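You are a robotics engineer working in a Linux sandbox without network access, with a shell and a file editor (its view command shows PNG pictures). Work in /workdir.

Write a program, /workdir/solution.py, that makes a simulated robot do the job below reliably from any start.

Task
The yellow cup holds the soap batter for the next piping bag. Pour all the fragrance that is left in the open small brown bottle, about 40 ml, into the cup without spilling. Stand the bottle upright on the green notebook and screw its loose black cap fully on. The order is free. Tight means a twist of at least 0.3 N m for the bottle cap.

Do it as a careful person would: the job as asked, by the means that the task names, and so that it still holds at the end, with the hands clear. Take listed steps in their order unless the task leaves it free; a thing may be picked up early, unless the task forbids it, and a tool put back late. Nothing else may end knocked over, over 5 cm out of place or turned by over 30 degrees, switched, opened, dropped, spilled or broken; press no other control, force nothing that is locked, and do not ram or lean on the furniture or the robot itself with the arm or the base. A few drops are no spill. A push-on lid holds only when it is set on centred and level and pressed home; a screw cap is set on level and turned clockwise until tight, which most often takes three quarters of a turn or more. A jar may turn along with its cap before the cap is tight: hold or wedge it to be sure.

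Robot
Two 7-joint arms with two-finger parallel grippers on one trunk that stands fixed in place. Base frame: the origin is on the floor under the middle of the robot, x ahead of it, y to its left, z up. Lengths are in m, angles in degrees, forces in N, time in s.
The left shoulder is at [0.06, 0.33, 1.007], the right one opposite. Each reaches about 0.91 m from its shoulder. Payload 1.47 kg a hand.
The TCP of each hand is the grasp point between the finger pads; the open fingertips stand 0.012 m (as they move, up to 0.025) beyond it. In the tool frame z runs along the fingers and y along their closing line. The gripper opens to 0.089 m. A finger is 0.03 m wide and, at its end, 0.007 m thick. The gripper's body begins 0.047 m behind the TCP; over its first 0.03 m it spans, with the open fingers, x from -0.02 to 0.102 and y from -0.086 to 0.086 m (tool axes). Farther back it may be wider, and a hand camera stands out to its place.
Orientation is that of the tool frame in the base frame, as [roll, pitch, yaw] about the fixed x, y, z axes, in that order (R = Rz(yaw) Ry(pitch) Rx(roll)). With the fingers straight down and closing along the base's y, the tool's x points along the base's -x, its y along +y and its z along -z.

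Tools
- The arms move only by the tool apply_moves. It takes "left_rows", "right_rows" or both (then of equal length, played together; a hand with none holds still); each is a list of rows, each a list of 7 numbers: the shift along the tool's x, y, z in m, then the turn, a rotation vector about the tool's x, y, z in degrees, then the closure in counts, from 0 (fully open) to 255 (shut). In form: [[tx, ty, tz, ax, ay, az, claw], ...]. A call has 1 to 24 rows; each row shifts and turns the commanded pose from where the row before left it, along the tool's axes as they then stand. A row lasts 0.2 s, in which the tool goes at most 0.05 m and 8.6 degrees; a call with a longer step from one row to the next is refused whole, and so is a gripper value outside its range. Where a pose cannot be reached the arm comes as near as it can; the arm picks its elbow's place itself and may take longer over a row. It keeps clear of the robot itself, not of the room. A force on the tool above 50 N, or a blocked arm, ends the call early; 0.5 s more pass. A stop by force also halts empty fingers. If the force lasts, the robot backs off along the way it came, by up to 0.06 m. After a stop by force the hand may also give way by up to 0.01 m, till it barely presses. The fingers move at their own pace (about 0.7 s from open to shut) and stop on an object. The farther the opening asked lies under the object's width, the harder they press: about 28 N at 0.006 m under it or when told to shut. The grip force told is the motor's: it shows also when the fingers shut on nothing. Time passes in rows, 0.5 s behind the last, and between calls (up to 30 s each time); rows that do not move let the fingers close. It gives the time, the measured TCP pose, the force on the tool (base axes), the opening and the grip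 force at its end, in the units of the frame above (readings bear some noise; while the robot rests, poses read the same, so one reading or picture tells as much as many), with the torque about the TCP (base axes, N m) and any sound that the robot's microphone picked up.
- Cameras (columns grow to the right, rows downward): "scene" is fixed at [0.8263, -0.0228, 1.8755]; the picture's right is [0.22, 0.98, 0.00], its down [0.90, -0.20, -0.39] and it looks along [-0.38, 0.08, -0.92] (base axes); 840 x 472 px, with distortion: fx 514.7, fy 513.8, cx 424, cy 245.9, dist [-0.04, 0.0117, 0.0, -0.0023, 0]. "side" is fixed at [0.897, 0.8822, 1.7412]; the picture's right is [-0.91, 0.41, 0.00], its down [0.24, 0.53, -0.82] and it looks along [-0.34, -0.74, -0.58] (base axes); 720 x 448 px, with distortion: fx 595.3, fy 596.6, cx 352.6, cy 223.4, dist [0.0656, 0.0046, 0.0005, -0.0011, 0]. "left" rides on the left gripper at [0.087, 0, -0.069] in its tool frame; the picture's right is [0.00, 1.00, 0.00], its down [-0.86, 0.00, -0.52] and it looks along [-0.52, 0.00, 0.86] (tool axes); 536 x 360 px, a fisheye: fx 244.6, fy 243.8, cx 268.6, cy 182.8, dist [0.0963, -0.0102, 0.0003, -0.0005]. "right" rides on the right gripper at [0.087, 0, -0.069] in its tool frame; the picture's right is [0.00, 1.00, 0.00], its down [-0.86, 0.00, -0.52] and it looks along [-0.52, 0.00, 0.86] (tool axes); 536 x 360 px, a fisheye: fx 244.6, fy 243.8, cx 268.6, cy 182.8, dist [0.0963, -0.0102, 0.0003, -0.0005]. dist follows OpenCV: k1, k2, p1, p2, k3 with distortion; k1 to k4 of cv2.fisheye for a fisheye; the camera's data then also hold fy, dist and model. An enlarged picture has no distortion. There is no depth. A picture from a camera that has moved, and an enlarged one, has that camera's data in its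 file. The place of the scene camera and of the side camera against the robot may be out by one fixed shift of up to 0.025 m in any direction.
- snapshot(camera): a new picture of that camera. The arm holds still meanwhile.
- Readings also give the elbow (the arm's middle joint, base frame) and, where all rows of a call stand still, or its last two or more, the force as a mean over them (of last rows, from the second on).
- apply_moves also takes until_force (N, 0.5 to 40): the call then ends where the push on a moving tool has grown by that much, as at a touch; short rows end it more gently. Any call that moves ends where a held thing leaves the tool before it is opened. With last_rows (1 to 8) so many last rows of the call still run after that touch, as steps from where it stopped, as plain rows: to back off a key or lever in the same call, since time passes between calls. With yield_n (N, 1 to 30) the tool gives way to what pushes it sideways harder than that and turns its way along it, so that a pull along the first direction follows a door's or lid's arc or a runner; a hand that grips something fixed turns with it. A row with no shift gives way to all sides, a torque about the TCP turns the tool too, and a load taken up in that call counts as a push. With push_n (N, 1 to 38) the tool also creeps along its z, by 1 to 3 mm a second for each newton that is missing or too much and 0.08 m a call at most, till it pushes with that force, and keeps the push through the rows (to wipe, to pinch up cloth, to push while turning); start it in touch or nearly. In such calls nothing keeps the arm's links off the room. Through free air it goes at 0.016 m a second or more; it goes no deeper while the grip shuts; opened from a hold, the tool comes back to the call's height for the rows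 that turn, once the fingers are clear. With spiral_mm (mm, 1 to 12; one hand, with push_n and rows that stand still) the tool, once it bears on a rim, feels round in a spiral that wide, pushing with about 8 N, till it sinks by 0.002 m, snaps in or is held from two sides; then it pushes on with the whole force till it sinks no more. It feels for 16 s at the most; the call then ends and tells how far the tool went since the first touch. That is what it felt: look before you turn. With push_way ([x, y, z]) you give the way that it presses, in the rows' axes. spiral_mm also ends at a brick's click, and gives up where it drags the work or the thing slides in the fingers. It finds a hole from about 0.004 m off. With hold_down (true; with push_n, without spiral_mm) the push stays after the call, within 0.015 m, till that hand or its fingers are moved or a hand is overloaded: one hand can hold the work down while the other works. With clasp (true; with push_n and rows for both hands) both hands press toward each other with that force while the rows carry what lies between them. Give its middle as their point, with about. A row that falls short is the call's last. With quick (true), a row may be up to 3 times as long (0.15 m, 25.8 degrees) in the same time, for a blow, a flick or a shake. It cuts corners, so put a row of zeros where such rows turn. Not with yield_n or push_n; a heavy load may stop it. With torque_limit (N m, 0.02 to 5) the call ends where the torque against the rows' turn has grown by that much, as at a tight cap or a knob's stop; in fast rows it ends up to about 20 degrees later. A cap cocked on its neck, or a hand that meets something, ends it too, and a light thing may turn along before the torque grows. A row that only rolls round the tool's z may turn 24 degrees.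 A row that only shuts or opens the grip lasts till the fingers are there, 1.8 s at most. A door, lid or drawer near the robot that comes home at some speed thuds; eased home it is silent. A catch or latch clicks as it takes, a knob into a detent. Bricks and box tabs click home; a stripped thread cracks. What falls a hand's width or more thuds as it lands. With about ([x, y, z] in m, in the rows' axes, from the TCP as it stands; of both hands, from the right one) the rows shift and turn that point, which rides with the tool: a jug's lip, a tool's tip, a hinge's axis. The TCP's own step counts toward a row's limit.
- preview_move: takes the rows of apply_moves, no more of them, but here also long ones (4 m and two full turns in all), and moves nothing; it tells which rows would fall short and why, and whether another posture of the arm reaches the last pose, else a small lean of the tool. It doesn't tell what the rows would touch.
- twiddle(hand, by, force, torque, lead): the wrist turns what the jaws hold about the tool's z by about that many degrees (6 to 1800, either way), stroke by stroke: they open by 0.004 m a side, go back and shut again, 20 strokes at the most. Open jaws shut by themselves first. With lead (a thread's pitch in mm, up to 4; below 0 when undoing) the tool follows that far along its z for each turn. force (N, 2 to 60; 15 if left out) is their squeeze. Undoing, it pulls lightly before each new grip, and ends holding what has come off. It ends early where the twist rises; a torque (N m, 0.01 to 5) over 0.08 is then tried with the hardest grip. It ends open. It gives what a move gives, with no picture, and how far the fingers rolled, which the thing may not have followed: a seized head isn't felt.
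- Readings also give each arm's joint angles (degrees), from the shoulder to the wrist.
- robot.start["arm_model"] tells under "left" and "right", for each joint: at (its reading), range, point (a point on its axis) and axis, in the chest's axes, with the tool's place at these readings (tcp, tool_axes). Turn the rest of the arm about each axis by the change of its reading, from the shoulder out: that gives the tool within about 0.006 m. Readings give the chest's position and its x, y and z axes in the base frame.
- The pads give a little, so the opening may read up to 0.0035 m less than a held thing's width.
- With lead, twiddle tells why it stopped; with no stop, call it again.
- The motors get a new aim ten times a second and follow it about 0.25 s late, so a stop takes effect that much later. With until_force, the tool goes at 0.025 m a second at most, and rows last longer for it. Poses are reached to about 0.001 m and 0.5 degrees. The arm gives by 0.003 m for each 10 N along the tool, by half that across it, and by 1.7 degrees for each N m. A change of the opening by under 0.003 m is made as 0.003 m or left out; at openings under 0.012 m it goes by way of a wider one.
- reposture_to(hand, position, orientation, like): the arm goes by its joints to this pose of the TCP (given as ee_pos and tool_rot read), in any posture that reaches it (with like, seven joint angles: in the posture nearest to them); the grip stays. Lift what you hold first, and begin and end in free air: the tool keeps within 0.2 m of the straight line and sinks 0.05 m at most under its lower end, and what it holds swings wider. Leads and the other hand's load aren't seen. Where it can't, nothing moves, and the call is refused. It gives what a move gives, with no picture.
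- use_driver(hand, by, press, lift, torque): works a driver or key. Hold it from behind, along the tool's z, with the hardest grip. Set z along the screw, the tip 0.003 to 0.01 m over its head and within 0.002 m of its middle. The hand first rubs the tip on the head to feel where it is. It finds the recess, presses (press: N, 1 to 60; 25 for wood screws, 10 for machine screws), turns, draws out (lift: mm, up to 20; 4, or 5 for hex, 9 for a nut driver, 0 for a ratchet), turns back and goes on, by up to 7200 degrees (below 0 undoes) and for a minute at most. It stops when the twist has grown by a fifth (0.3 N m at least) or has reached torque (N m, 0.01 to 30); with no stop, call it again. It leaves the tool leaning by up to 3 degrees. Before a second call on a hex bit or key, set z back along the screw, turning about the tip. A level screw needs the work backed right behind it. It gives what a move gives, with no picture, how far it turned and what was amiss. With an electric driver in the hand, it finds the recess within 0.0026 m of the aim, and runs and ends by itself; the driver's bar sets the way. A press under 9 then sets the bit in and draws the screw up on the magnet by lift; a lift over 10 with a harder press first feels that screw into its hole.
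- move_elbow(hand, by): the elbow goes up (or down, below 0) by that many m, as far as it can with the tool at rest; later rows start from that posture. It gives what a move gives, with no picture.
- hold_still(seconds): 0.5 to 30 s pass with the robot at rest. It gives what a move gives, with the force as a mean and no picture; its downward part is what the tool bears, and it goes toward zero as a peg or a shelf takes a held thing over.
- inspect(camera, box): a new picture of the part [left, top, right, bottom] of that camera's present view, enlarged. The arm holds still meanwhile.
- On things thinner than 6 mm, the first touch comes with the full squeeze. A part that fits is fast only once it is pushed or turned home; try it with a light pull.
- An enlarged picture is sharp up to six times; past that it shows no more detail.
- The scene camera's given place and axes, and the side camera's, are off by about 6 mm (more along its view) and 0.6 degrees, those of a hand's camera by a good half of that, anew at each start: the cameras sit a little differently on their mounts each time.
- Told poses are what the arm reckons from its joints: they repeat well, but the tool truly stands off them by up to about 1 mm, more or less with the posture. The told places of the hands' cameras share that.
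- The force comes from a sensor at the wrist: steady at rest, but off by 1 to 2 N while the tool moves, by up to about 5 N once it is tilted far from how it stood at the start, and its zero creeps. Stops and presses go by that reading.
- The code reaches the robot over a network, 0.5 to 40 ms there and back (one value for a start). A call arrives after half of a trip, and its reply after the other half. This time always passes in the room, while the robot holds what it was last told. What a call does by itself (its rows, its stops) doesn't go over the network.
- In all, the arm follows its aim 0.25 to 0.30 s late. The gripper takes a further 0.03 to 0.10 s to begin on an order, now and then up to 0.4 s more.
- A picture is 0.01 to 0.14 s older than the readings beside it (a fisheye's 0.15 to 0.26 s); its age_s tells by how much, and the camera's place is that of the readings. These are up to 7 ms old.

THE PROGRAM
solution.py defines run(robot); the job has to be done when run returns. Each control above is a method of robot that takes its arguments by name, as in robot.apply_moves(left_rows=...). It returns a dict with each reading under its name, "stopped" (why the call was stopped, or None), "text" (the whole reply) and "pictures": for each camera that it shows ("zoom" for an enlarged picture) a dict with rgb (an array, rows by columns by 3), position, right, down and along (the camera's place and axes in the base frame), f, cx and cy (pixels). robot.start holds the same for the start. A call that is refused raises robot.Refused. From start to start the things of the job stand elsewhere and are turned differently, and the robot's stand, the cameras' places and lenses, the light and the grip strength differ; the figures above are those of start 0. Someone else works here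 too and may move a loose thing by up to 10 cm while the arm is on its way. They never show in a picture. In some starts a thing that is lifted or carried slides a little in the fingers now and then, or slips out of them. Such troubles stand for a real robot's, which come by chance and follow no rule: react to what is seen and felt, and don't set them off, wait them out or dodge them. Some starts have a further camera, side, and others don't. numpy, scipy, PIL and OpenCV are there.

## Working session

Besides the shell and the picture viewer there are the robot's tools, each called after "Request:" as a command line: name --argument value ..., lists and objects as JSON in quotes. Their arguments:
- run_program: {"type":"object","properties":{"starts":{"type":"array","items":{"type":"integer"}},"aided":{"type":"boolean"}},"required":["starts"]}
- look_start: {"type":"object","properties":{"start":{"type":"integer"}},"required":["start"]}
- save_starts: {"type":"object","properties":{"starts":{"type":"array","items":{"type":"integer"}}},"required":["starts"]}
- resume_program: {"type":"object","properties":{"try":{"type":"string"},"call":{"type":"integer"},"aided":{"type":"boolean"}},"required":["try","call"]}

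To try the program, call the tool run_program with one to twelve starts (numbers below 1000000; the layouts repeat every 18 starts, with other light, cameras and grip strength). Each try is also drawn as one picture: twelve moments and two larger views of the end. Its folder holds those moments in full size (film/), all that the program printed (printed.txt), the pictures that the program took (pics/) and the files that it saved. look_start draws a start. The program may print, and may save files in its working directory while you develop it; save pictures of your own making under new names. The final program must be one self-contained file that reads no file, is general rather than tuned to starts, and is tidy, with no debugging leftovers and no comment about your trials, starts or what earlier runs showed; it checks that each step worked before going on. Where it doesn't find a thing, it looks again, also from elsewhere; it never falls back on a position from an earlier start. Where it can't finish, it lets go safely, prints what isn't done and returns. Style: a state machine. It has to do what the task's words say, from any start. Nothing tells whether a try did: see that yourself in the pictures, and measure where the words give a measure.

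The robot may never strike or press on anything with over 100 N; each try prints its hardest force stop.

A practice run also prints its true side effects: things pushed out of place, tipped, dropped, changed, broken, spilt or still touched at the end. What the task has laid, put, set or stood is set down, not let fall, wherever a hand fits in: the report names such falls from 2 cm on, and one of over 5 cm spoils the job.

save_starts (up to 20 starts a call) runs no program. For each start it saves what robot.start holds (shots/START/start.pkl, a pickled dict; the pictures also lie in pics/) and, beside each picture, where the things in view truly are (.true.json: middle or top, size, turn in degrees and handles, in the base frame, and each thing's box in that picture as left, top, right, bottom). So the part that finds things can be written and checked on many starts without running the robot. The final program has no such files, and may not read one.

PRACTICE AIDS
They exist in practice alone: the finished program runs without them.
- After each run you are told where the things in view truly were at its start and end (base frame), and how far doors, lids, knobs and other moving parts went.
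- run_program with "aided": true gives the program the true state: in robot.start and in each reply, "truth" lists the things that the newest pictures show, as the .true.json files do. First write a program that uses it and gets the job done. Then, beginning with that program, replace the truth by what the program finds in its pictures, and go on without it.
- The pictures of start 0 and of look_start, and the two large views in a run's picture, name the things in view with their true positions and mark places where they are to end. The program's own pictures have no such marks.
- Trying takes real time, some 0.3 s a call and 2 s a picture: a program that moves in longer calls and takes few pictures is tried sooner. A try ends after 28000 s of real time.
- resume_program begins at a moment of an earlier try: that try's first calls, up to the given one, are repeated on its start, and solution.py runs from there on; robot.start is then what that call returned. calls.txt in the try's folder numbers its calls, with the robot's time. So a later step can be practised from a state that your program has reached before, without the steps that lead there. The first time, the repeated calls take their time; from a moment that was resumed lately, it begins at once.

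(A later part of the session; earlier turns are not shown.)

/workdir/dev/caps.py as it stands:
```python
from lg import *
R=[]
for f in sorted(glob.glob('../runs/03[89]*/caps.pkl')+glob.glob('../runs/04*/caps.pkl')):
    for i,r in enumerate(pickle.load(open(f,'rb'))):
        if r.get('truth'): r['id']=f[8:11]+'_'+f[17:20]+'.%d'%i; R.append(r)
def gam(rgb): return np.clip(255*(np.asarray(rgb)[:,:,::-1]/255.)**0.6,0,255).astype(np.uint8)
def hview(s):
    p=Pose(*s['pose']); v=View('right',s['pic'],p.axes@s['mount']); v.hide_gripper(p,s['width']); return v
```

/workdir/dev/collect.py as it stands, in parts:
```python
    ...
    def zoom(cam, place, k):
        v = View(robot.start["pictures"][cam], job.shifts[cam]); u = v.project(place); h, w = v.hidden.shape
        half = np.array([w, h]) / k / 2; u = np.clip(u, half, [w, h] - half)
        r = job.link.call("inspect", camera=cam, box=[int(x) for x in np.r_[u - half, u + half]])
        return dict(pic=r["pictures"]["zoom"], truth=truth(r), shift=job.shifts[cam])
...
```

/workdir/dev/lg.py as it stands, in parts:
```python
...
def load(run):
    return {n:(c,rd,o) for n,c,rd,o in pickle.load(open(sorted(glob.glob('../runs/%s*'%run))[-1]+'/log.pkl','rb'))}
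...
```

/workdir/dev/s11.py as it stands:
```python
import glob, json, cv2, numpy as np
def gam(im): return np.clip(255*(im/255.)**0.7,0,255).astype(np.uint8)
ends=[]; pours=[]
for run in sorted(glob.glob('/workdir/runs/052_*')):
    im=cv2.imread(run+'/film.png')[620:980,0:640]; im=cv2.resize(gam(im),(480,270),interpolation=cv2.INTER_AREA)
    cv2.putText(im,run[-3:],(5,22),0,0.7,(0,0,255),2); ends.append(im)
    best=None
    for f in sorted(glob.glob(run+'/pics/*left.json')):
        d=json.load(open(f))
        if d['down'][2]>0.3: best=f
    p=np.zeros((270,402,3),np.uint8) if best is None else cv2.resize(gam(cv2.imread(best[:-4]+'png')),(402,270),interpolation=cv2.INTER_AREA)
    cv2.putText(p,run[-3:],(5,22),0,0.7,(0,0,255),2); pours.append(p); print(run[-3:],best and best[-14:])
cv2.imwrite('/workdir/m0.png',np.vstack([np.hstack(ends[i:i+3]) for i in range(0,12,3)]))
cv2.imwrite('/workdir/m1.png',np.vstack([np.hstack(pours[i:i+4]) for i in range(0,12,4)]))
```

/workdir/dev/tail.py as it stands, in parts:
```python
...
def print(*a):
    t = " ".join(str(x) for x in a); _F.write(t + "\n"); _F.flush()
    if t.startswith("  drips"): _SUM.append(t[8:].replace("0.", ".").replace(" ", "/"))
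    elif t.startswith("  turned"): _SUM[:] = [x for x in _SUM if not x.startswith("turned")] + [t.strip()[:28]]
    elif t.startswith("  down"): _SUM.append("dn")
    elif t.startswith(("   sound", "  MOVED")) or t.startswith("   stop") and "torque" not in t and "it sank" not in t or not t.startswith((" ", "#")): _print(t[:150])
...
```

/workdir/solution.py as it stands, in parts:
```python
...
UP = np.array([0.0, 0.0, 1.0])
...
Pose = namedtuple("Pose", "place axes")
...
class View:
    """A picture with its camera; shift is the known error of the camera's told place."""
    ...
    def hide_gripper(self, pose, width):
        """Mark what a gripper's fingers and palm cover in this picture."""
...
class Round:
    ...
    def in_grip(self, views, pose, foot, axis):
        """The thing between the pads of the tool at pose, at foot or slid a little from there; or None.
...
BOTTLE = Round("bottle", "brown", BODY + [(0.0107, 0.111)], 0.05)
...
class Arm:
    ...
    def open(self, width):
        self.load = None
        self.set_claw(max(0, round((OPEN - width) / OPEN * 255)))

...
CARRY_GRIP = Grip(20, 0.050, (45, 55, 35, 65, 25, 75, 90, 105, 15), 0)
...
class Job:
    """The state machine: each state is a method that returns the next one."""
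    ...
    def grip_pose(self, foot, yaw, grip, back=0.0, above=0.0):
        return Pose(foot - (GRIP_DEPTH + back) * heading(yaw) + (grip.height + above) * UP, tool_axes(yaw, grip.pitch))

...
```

View /workdir/m0.png

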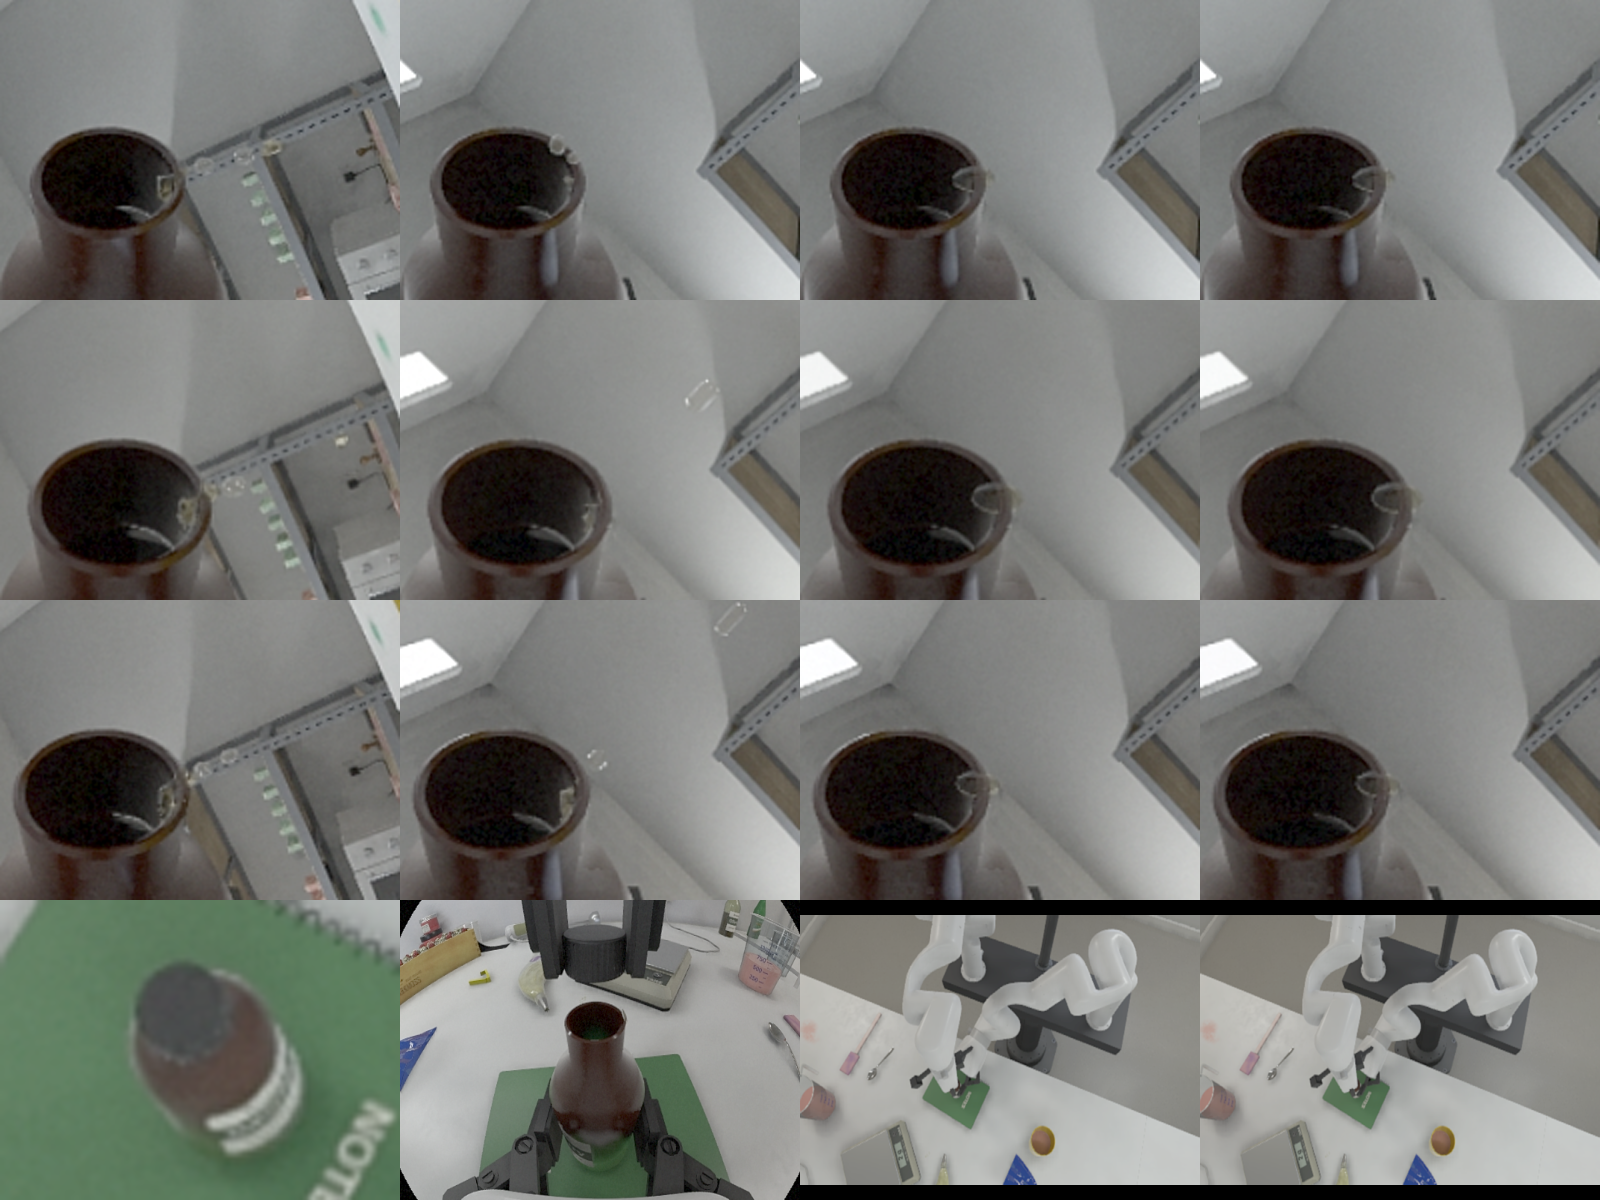

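Request:
run_program --starts '[165,166,167,168,169,170,171,172,173,174,175,176]'

```text
start 165: the program ran to its end; ended at 303 s after 248 calls; force stops 0; side effects: none; picture: runs/053_start165/film.png
truly, at the start (base frame, m): fragrance bottle middle [0.763, 0.052, 0.956], turned 107.0 degrees; plastic cup middle [0.666, 0.301, 0.959], turned 48.0 degrees; notebook middle [0.534, -0.226, 0.906], turned -51.0 degrees; bottle cap middle [0.55, 0.05, 0.908], turned -90.0 degrees
truly, at the end (base frame, m): fragrance bottle middle [0.538, -0.227, 0.969], turned 58.0 degrees; plastic cup middle [0.666, 0.301, 0.959], turned 48.0 degrees; notebook middle [0.534, -0.226, 0.906], turned -51.0 degrees; bottle cap middle [0.538, -0.227, 1.02], turned -84.0 degrees; silicone spatula middle [0.588, -0.58, 0.904], turned -6.0 degrees; teaspoon middle [0.63, -0.47, 0.907], turned -15.0 degrees
truly, parts that move: tare key slides from 0 (shut) to 2 (open) mm: -0 at the start, -0 to -0 on the way, -0 at the end; yellow clip bar turns from 0 (shut) to 60 (open) degrees: 52 at the start, 52 to 52 on the way, 52 at the end; yellow clip hook turns from 0 (shut) to 20 (open) degrees: -0 at the start, -0 to -0 on the way, -0 at the end; top right unit drawer slides from 0 (shut) to 475 (open) mm: 0 at the start, 0 to 0 on the way, 0 at the end
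The cap is tight at 0.41 N m, after 352 degrees.
The job is done.

start 166: the program ran to its end; ended at 305 s after 243 calls; force stops 0; side effects: none; picture: runs/053_start166/film.png
truly, at the start (base frame, m): fragrance bottle middle [0.624, 0.016, 0.956], turned 159.0 degrees; plastic cup middle [0.575, 0.141, 0.959], turned 20.0 degrees; notebook middle [0.499, -0.324, 0.906], turned 8.0 degrees; bottle cap middle [0.45, 0.0, 0.908], turned -90.0 degrees
truly, at the end (base frame, m): fragrance bottle middle [0.493, -0.335, 0.969], turned 120.0 degrees; plastic cup middle [0.575, 0.141, 0.959], turned 20.0 degrees; notebook middle [0.499, -0.324, 0.906], turned 8.0 degrees; bottle cap middle [0.493, -0.335, 1.02], turned -80.0 degrees; teaspoon middle [0.53, -0.52, 0.907], turned -15.0 degrees; silicone spatula middle [0.488, -0.63, 0.904], turned -6.0 degrees
truly, parts that move: tare key slides from 0 (shut) to 2 (open) mm: -0 at the start, -0 to -0 on the way, -0 at the end; yellow clip bar turns from 0 (shut) to 60 (open) degrees: 52 at the start, 52 to 52 on the way, 52 at the end; yellow clip hook turns from 0 (shut) to 20 (open) degrees: -0 at the start, -0 to -0 on the way, -0 at the end; top right unit drawer slides from 0 (shut) to 475 (open) mm: 0 at the start, 0 to 0 on the way, 0 at the end
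The cap is tight at 0.43 N m, after 353 degrees.
The job is done.

start 167: the program ran to its end; ended at 285 s after 230 calls; force stops 0; side effects: none; picture: runs/053_start167/film.png
truly, at the start (base frame, m): fragrance bottle middle [0.655, 0.026, 0.956], turned -179.0 degrees; plastic cup middle [0.666, 0.197, 0.959], turned -30.0 degrees; notebook middle [0.531, -0.137, 0.906], turned 99.0 degrees; bottle cap middle [0.55, 0.0, 0.908], turned -90.0 degrees
truly, at the end (base frame, m): fragrance bottle middle [0.527, -0.137, 0.969], turned 159.0 degrees; plastic cup middle [0.666, 0.197, 0.959], turned -30.0 degrees; notebook middle [0.531, -0.137, 0.906], turned 99.0 degrees; silicone spatula middle [0.587, -0.63, 0.904], turned -6.0 degrees; teaspoon middle [0.63, -0.52, 0.907], turned -15.0 degrees; bottle cap middle [0.527, -0.137, 1.02], turned -79.0 degrees
truly, parts that move: tare key slides from 0 (shut) to 2 (open) mm: -0 at the start, -0 to -0 on the way, -0 at the end; yellow clip bar turns from 0 (shut) to 60 (open) degrees: 52 at the start, 52 to 52 on the way, 52 at the end; yellow clip hook turns from 0 (shut) to 20 (open) degrees: -0 at the start, -0 to -0 on the way, -0 at the end
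The cap is tight at 0.43 N m, after 351 degrees.
The job is done.

start 168: the program ran to its end; ended at 300 s after 243 calls; force stops 0; side effects: none; picture: runs/053_start168/film.png
truly, at the start (base frame, m): fragrance bottle middle [0.64, 0.126, 0.956], turned -167.0 degrees; plastic cup middle [0.591, 0.396, 0.959], turned -97.0 degrees; notebook middle [0.516, -0.147, 0.906], turned -3.0 degrees; bottle cap middle [0.5, 0.05, 0.908], turned -90.0 degrees
truly, at the end (base frame, m): fragrance bottle middle [0.52, -0.151, 0.969], turned 160.0 degrees; plastic cup middle [0.591, 0.396, 0.959], turned -97.0 degrees; notebook middle [0.516, -0.147, 0.906], turned -3.0 degrees; silicone spatula middle [0.538, -0.58, 0.904], turned -6.0 degrees; teaspoon middle [0.58, -0.47, 0.907], turned -15.0 degrees; bottle cap middle [0.52, -0.151, 1.02], turned -81.0 degrees
truly, parts that move: yellow clip bar turns from 0 (shut) to 60 (open) degrees: 52 at the start, 52 to 52 on the way, 52 at the end; yellow clip hook turns from 0 (shut) to 20 (open) degrees: -0 at the start, -0 to -0 on the way, -0 at the end; tare key slides from 0 (shut) to 2 (open) mm: -0 at the start, -0 to -0 on the way, -0 at the end
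The cap is tight at 0.45 N m, after 352 degrees.
The job is done.

start 169: the program ran to its end; ended at 342 s after 267 calls; force stops 0; side effects: none; picture: runs/053_start169/film.png
truly, at the start (base frame, m): fragrance bottle middle [0.63, 0.067, 0.956], turned -62.0 degrees; plastic cup middle [0.598, 0.305, 0.959], turned 89.0 degrees; notebook middle [0.566, -0.316, 0.906], turned -40.0 degrees; bottle cap middle [0.5, 0.0, 0.908], turned -90.0 degrees
truly, at the end (base frame, m): fragrance bottle middle [0.565, -0.322, 0.969], turned -95.0 degrees; plastic cup middle [0.598, 0.305, 0.959], turned 89.0 degrees; notebook middle [0.566, -0.316, 0.906], turned -40.0 degrees; bottle cap middle [0.565, -0.322, 1.02], turned -86.0 degrees; teaspoon middle [0.58, -0.52, 0.907], turned -15.0 degrees; silicone spatula middle [0.537, -0.63, 0.904], turned -6.0 degrees
truly, parts that move: yellow clip bar turns from 0 (shut) to 60 (open) degrees: 52 at the start, 52 to 52 on the way, 52 at the end; tare key slides from 0 (shut) to 2 (open) mm: -0 at the start, -0 to -0 on the way, -0 at the end; yellow clip hook turns from 0 (shut) to 20 (open) degrees: -0 at the start, -0 to -0 on the way, -0 at the end; left bench cupboard door turns from 0 (shut) to 108 (open) degrees: 0 at the start, 0 to 0 on the way, 0 at the end; top right unit drawer slides from 0 (shut) to 475 (open) mm: 0 at the start, 0 to 0 on the way, 0 at the end
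The cap is tight at 0.43 N m, after 358 degrees.
The job is done.

start 170: the program ran to its end; ended at 294 s after 237 calls; force stops 0; side effects: none; picture: runs/053_start170/film.png
truly, at the start (base frame, m): fragrance bottle middle [0.68, 0.13, 0.956], turned -68.0 degrees; plastic cup middle [0.652, 0.276, 0.959], turned -126.0 degrees; notebook middle [0.536, -0.241, 0.906], turned -96.0 degrees; bottle cap middle [0.55, 0.05, 0.908], turned -90.0 degrees
truly, at the end (base frame, m): fragrance bottle middle [0.533, -0.254, 0.969], turned -111.0 degrees; plastic cup middle [0.652, 0.276, 0.959], turned -126.0 degrees; notebook middle [0.536, -0.241, 0.906], turned -96.0 degrees; bottle cap middle [0.533, -0.254, 1.02], turned -78.0 degrees; silicone spatula middle [0.587, -0.58, 0.904], turned -6.0 degrees; teaspoon middle [0.63, -0.47, 0.907], turned -15.0 degrees
truly, parts that move: yellow clip bar turns from 0 (shut) to 60 (open) degrees: 52 at the start, 52 to 52 on the way, 52 at the end; yellow clip hook turns from 0 (shut) to 20 (open) degrees: -0 at the start, -0 to -0 on the way, -0 at the end; tare key slides from 0 (shut) to 2 (open) mm: -0 at the start, -0 to -0 on the way, -0 at the end; top right unit drawer slides from 0 (shut) to 475 (open) mm: 0 at the start, 0 to 0 on the way, 0 at the end
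The cap is tight at 0.41 N m, after 351 degrees.
The job is done.

start 171: the program ran to its end; ended at 307 s after 254 calls; force stops 0; side effects: none; picture: runs/053_start171/film.png
truly, at the start (base frame, m): fragrance bottle middle [0.598, 0.061, 0.956], turned 163.0 degrees; plastic cup middle [0.622, 0.265, 0.959], turned 86.0 degrees; notebook middle [0.563, -0.308, 0.906], turned -89.0 degrees; bottle cap middle [0.5, 0.0, 0.908], turned -90.0 degrees
truly, at the end (base frame, m): fragrance bottle middle [0.564, -0.314, 0.969], turned 127.0 degrees; plastic cup middle [0.622, 0.265, 0.959], turned 86.0 degrees; notebook middle [0.563, -0.308, 0.906], turned -89.0 degrees; bottle cap middle [0.564, -0.314, 1.02], turned -80.0 degrees; teaspoon middle [0.58, -0.52, 0.907], turned -15.0 degrees; silicone spatula middle [0.537, -0.63, 0.904], turned -6.0 degrees
truly, parts that move: yellow clip bar turns from 0 (shut) to 60 (open) degrees: 52 at the start, 52 to 52 on the way, 52 at the end; yellow clip hook turns from 0 (shut) to 20 (open) degrees: -0 at the start, -0 to -0 on the way, -0 at the end; tare key slides from 0 (shut) to 2 (open) mm: -0 at the start, -0 to -0 on the way, -0 at the end; top right unit drawer slides from 0 (shut) to 475 (open) mm: 0 at the start, 0 to 0 on the way, 0 at the end
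The cap is tight at 0.44 N m, after 352 degrees.
The job is done.

start 172: the program ran to its end; ended at 297 s after 241 calls; force stops 0; side effects: none; picture: runs/053_start172/film.png
truly, at the start (base frame, m): fragrance bottle middle [0.599, 0.031, 0.956], turned 77.0 degrees; plastic cup middle [0.534, 0.309, 0.959], turned -14.0 degrees; notebook middle [0.455, -0.2, 0.906], turned -3.0 degrees; bottle cap middle [0.45, 0.05, 0.908], turned -90.0 degrees
truly, at the end (base frame, m): fragrance bottle middle [0.461, -0.203, 0.969], turned 44.0 degrees; plastic cup middle [0.534, 0.309, 0.959], turned -14.0 degrees; notebook middle [0.455, -0.2, 0.906], turned -3.0 degrees; silicone spatula middle [0.488, -0.58, 0.904], turned -6.0 degrees; teaspoon middle [0.53, -0.47, 0.907], turned -15.0 degrees; bottle cap middle [0.461, -0.203, 1.02], turned -78.0 degrees; batter jug middle [0.711, -0.621, 0.973], turned 30.0 degrees
truly, parts that move: tare key slides from 0 (shut) to 2 (open) mm: -0 at the start, -0 to -0 on the way, -0 at the end; yellow clip bar turns from 0 (shut) to 60 (open) degrees: 52 at the start, 52 to 52 on the way, 52 at the end; yellow clip hook turns from 0 (shut) to 20 (open) degrees: -0 at the start, -0 to -0 on the way, -0 at the end
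The cap is tight at 0.43 N m, after 352 degrees.
The job is done.

start 173: the program ran to its end; ended at 304 s after 246 calls; force stops 0; side effects: none; picture: runs/053_start173/film.png
truly, at the start (base frame, m): fragrance bottle middle [0.719, 0.013, 0.956], turned -34.0 degrees; plastic cup middle [0.686, 0.192, 0.959], turned 180.0 degrees; notebook middle [0.553, -0.316, 0.906], turned 132.0 degrees; bottle cap middle [0.55, 0.0, 0.908], turned -90.0 degrees
truly, at the end (base frame, m): fragrance bottle middle [0.551, -0.318, 0.969], turned -64.0 degrees; plastic cup middle [0.686, 0.192, 0.959], turned 180.0 degrees; notebook middle [0.553, -0.316, 0.906], turned 132.0 degrees; bottle cap middle [0.551, -0.318, 1.02], turned -93.0 degrees; silicone spatula middle [0.588, -0.63, 0.904], turned -6.0 degrees; teaspoon middle [0.63, -0.52, 0.907], turned -15.0 degrees
truly, parts that move: tare key slides from 0 (shut) to 2 (open) mm: -0 at the start, -0 to -0 on the way, -0 at the end; yellow clip bar turns from 0 (shut) to 60 (open) degrees: 52 at the start, 52 to 52 on the way, 52 at the end; yellow clip hook turns from 0 (shut) to 20 (open) degrees: -0 at the start, -0 to -0 on the way, -0 at the end; top right unit drawer slides from 0 (shut) to 475 (open) mm: 0 at the start, 0 to 0 on the way, 0 at the end
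The cap is tight at 0.41 N m, after 353 degrees.
The job is done.

start 174: the program ran to its end; ended at 311 s after 254 calls; force stops 0; side effects: none; picture: runs/053_start174/film.png
truly, at the start (base frame, m): fragrance bottle middle [0.6, 0.047, 0.956], turned 107.0 degrees; plastic cup middle [0.626, 0.26, 0.959], turned 24.0 degrees; notebook middle [0.574, -0.234, 0.906], turned 149.0 degrees; bottle cap middle [0.5, 0.0, 0.908], turned -90.0 degrees
truly, at the end (base frame, m): fragrance bottle middle [0.572, -0.238, 0.969], turned 82.0 degrees; plastic cup middle [0.626, 0.26, 0.959], turned 24.0 degrees; notebook middle [0.574, -0.234, 0.906], turned 149.0 degrees; teaspoon middle [0.58, -0.52, 0.907], turned -15.0 degrees; bottle cap middle [0.572, -0.238, 1.02], turned -87.0 degrees; silicone spatula middle [0.537, -0.63, 0.904], turned -6.0 degrees
truly, parts that move: yellow clip bar turns from 0 (shut) to 60 (open) degrees: 52 at the start, 52 to 52 on the way, 52 at the end; yellow clip hook turns from 0 (shut) to 20 (open) degrees: -0 at the start, -0 to -0 on the way, -0 at the end; tare key slides from 0 (shut) to 2 (open) mm: -0 at the start, -0 to -0 on the way, -0 at the end
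The cap is tight at 0.42 N m, after 352 degrees.
The job is done.

start 175: the program ran to its end; ended at 335 s after 269 calls; force stops 0; side effects: none; picture: runs/053_start175/film.png
truly, at the start (base frame, m): fragrance bottle middle [0.778, 0.065, 0.956], turned -125.0 degrees; plastic cup middle [0.68, 0.207, 0.959], turned -161.0 degrees; notebook middle [0.629, -0.259, 0.906], turned 151.0 degrees; bottle cap middle [0.55, 0.05, 0.908], turned -90.0 degrees
truly, at the end (base frame, m): fragrance bottle middle [0.621, -0.264, 0.969], turned -157.0 degrees; plastic cup middle [0.68, 0.207, 0.959], turned -161.0 degrees; notebook middle [0.629, -0.259, 0.906], turned 151.0 degrees; bottle cap middle [0.621, -0.264, 1.02], turned -88.0 degrees; silicone spatula middle [0.587, -0.58, 0.904], turned -6.0 degrees; teaspoon middle [0.63, -0.47, 0.907], turned -15.0 degrees
truly, parts that move: yellow clip bar turns from 0 (shut) to 60 (open) degrees: 52 at the start, 52 to 52 on the way, 52 at the end; tare key slides from 0 (shut) to 2 (open) mm: -0 at the start, -0 to -0 on the way, -0 at the end; yellow clip hook turns from 0 (shut) to 20 (open) degrees: -0 at the start, -0 to -0 on the way, -0 at the end; top right unit drawer slides from 0 (shut) to 475 (open) mm: 0 at the start, 0 to 0 on the way, 0 at the end
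The cap is tight at 0.42 N m, after 353 degrees.
The job is done.

start 176: the program ran to its end; ended at 291 s after 236 calls; force stops 0; side effects: none; picture: runs/053_start176/film.png
truly, at the start (base frame, m): fragrance bottle middle [0.666, -0.036, 0.956], turned 61.0 degrees; plastic cup middle [0.666, 0.157, 0.959], turned -36.0 degrees; notebook middle [0.57, -0.298, 0.906], turned 105.0 degrees; bottle cap middle [0.55, 0.0, 0.908], turned -90.0 degrees
truly, at the end (base frame, m): fragrance bottle middle [0.569, -0.298, 0.969], turned 31.0 degrees; plastic cup middle [0.666, 0.157, 0.959], turned -36.0 degrees; notebook middle [0.57, -0.298, 0.906], turned 105.0 degrees; bottle cap middle [0.569, -0.298, 1.02], turned -79.0 degrees; silicone spatula middle [0.588, -0.63, 0.904], turned -6.0 degrees; teaspoon middle [0.63, -0.52, 0.907], turned -15.0 degrees
truly, parts that move: tare key slides from 0 (shut) to 2 (open) mm: -0 at the start, -0 to -0 on the way, -0 at the end; yellow clip bar turns from 0 (shut) to 60 (open) degrees: 52 at the start, 52 to 52 on the way, 52 at the end; yellow clip hook turns from 0 (shut) to 20 (open) degrees: -0 at the start, -0 to -0 on the way, -0 at the end
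The cap is tight at 0.42 N m, after 352 degrees.
The job is done.
```

```bash
cd /workdir; cmp solution.py runs/053_start176/solution.py && echo same; sed -i 's/052_\*/053_*/' dev/s11.py; python dev/s11.py >/dev/null; cd dev; cat > s13.py <<'E'
from lg import *
import json
from caps import gam
AX=np.array([[0,1,0],[-.857,0,-.515],[-.515,0,.857]]); EYE=np.array([.087,0,-.069])
def hv(f):
    d=json.load(open(f)); d['rgb']=cv2.imread(f[:-4]+'png')[:,:,::-1]; v=View('left',d,0.0)
    R=v.axes.T@AX; return v,Pose(v.eye-R@EYE,R)
ideal=Job.grip_pose(None,np.zeros(3),0,CARRY_GRIP); f0,a0=-ideal.axes.T@ideal.place,ideal.axes.T@UP
caps=[]
for run in sorted(glob.glob('../runs/05[23]_*')):
    fs=sorted(glob.glob(run+'/pics/*left.json')); rs=sorted(glob.glob(run+'/pics/*right.json'))
    n=lambda f:int(f.split('/')[-1].split('_')[0]); zs=[n(f) for f in sorted(glob.glob(run+'/pics/*zoom.json'))]
    last=min(z for z in zs if z>60); out=[]
    for f in [f for f in fs if n(f)<last][5:]:
        v,p=hv(f); v.hide_gripper(p,.046); g=BOTTLE.in_grip([v],p,p.place+p.axes@f0,p.axes@a0)
        out.append(np.nan if g is None else (p.axes.T@(g.foot-p.place)-f0)@-a0*1000)
    out=np.array(out); print(run[-3:],'bottle slide %.0f'%(np.nanmax(out)-np.nanpercentile(out,10)),'looks at held cap',len(rs)-4)
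    im=cv2.resize(gam(cv2.imread(fs[-1][:-4]+'png')[:,:,::-1])[0:200,168:368],(200,200)); cv2.putText(im,run[-3:],(3,195),0,0.6,(0,0,255),2); caps.append(im)
cv2.imwrite('../m2.png',np.vstack([np.hstack(caps[i:i+8]) for i in range(0,24,8)]))
E
python s13.py
```

```text
same
153 bottle slide 15 looks at held cap 1
154 bottle slide 16 looks at held cap 1
155 bottle slide 3 looks at held cap 1
156 bottle slide 4 looks at held cap 1
157 bottle slide 17 looks at held cap 1
158 bottle slide 3 looks at held cap 2
159 bottle slide 4 looks at held cap 1
160 bottle slide 3 looks at held cap 2
161 bottle slide 3 looks at held cap 2
162 bottle slide 4 looks at held cap 1
163 bottle slide 3 looks at held cap 1
164 bottle slide 2 looks at held cap 1
165 bottle slide 4 looks at held cap 1
166 bottle slide 3 looks at held cap 1
167 bottle slide 3 looks at held cap 1
168 bottle slide 7 looks at held cap 1
169 bottle slide 17 looks at held cap 1
170 bottle slide 4 looks at held cap 1
171 bottle slide 3 looks at held cap 1
172 bottle slide 3 looks at held cap 1
173 bottle slide 4 looks at held cap 2
174 bottle slide 8 looks at held cap 2
175 bottle slide 5 looks at held cap 2
176 bottle slide 7 looks at held cap 1
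```

View /workdir/m0.png

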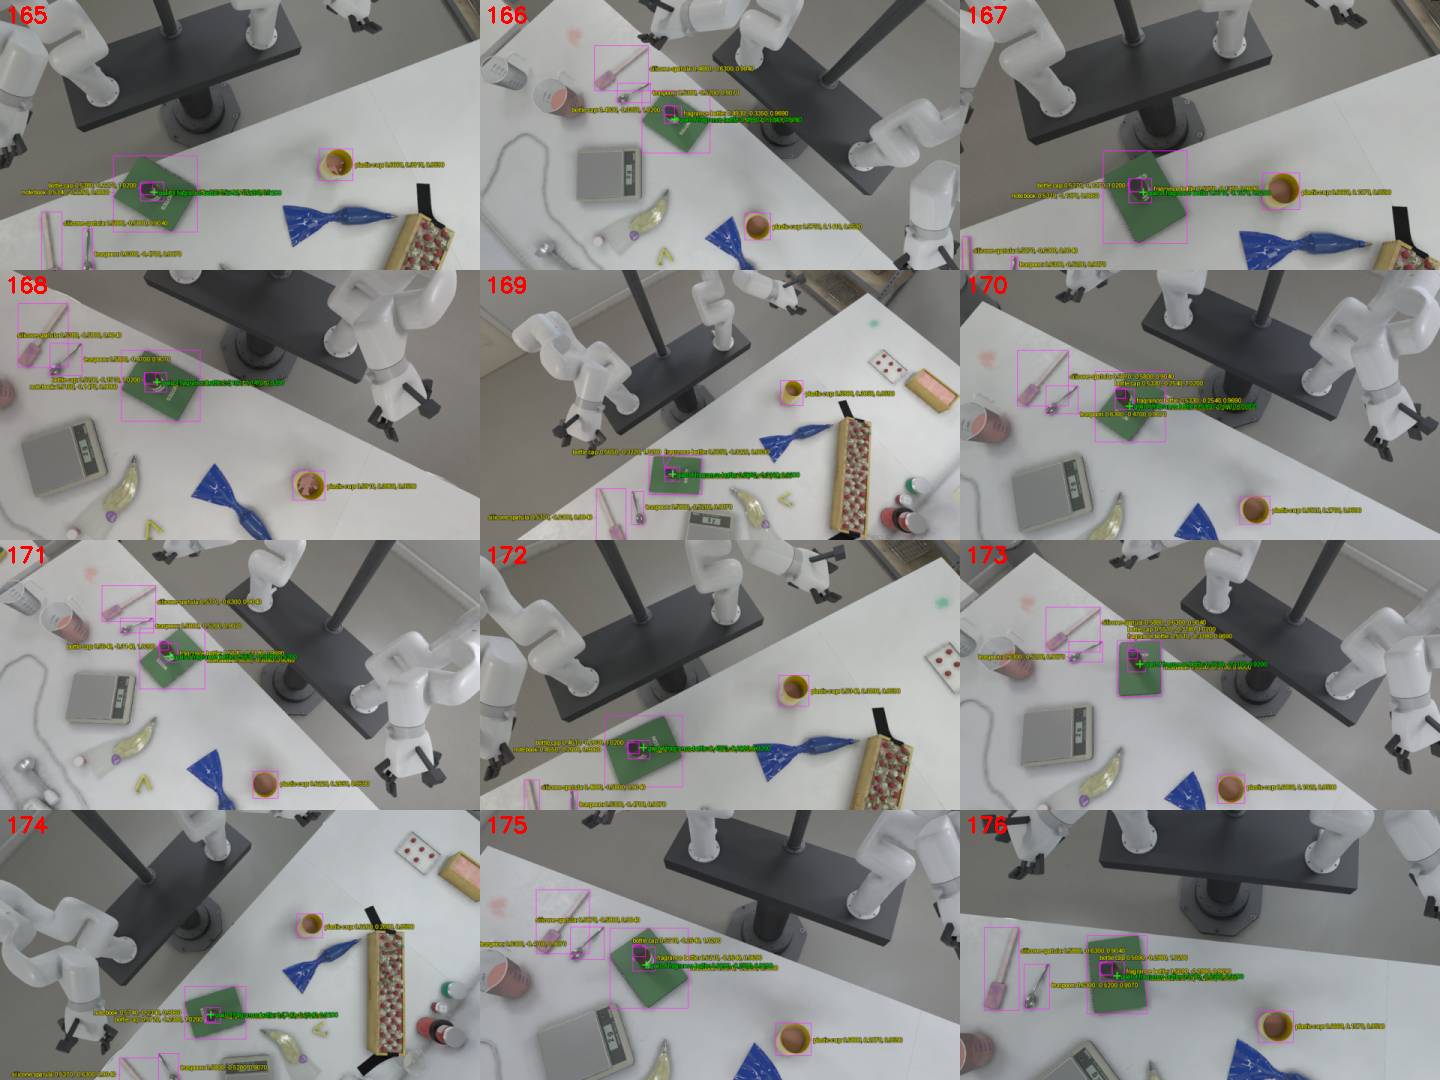

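View /workdir/m1.png

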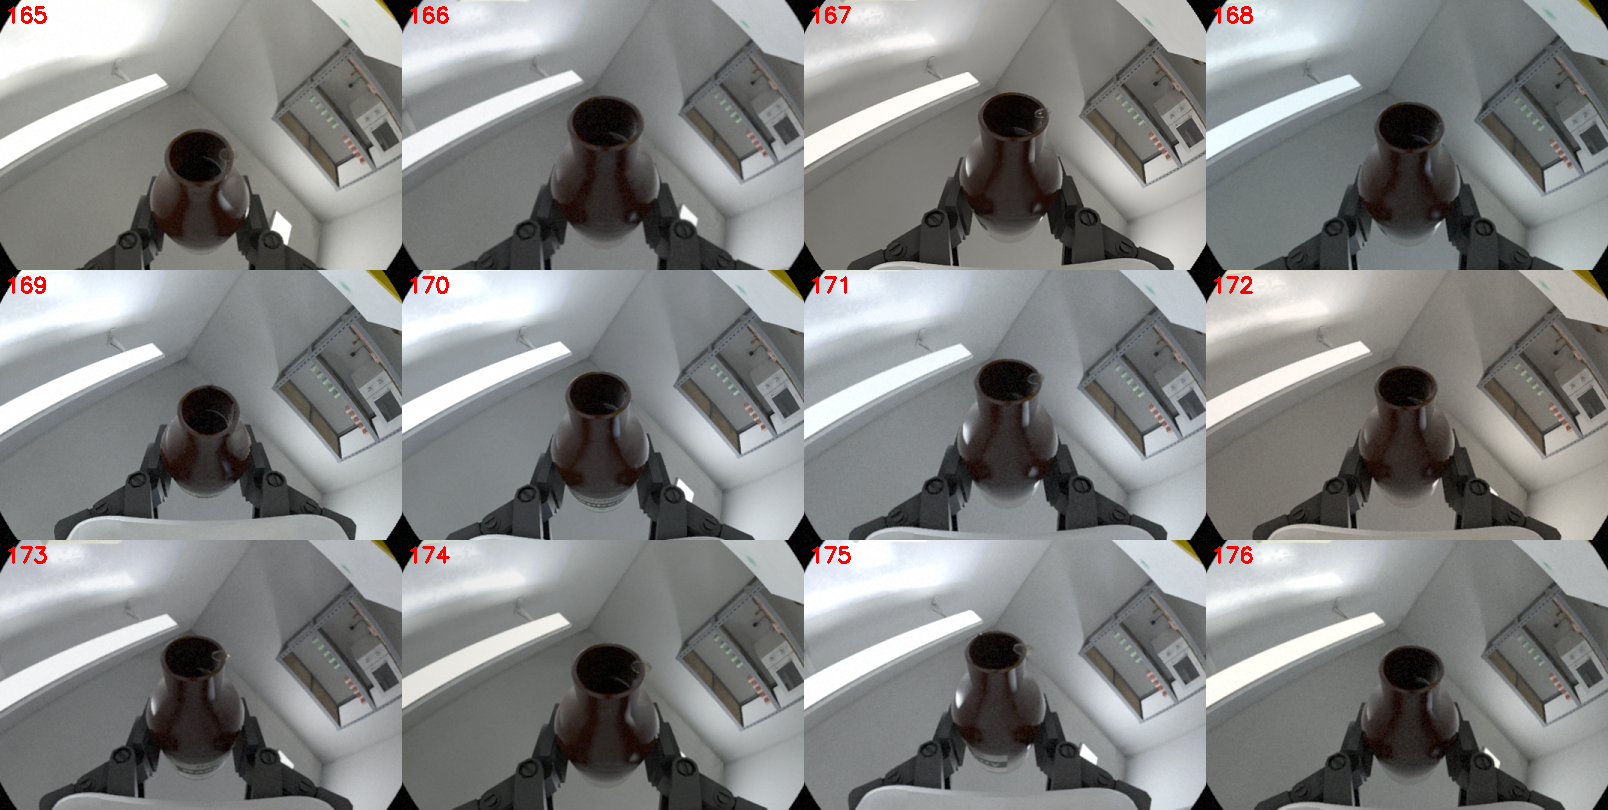

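View /workdir/m2.png

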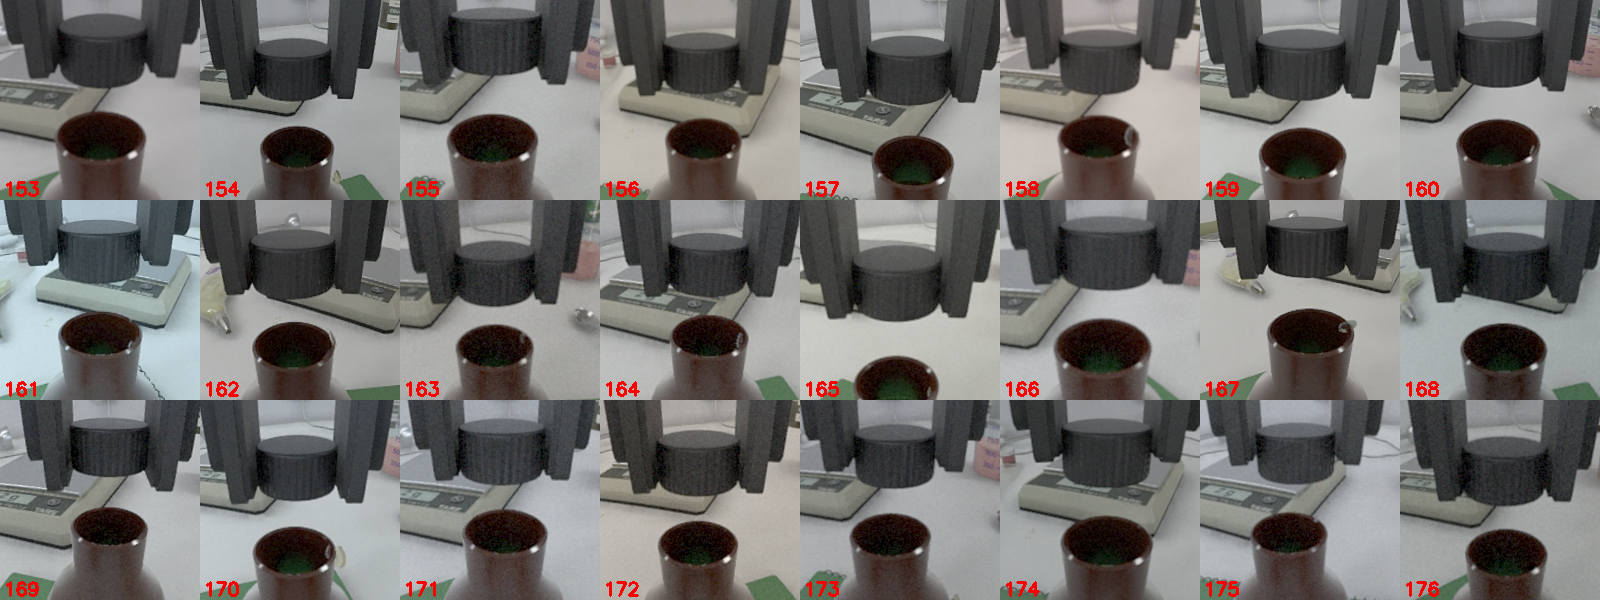

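```bash
cd /workdir && cmp solution.py dev/fallback_052.py && echo identical && wc -l solution.py && python3 -c "import ast;ast.parse(open('solution.py').read());print('parses')" && grep -nE "open\(|pickle|truth|imwrite|imread|\.save\(" solution.py | head
```

```text
identical
1774 solution.py
parses
760:    def open(self, width):
1157:        arm.open(OPEN)
1164:        arm.open(CAP_OPENING)
1226:        arm.open(TWIST_OPENING)
1250:                arm.open(TWIST_OPENING)
1269:            arm.open(TWIST_OPENING)
1278:        self.right.open(TWIST_OPENING)
1282:            self.right.open(TWIST_OPENING)
1622:        arm.open(OPEN)
1634:                arm.open(SIDE_OPENING)
```

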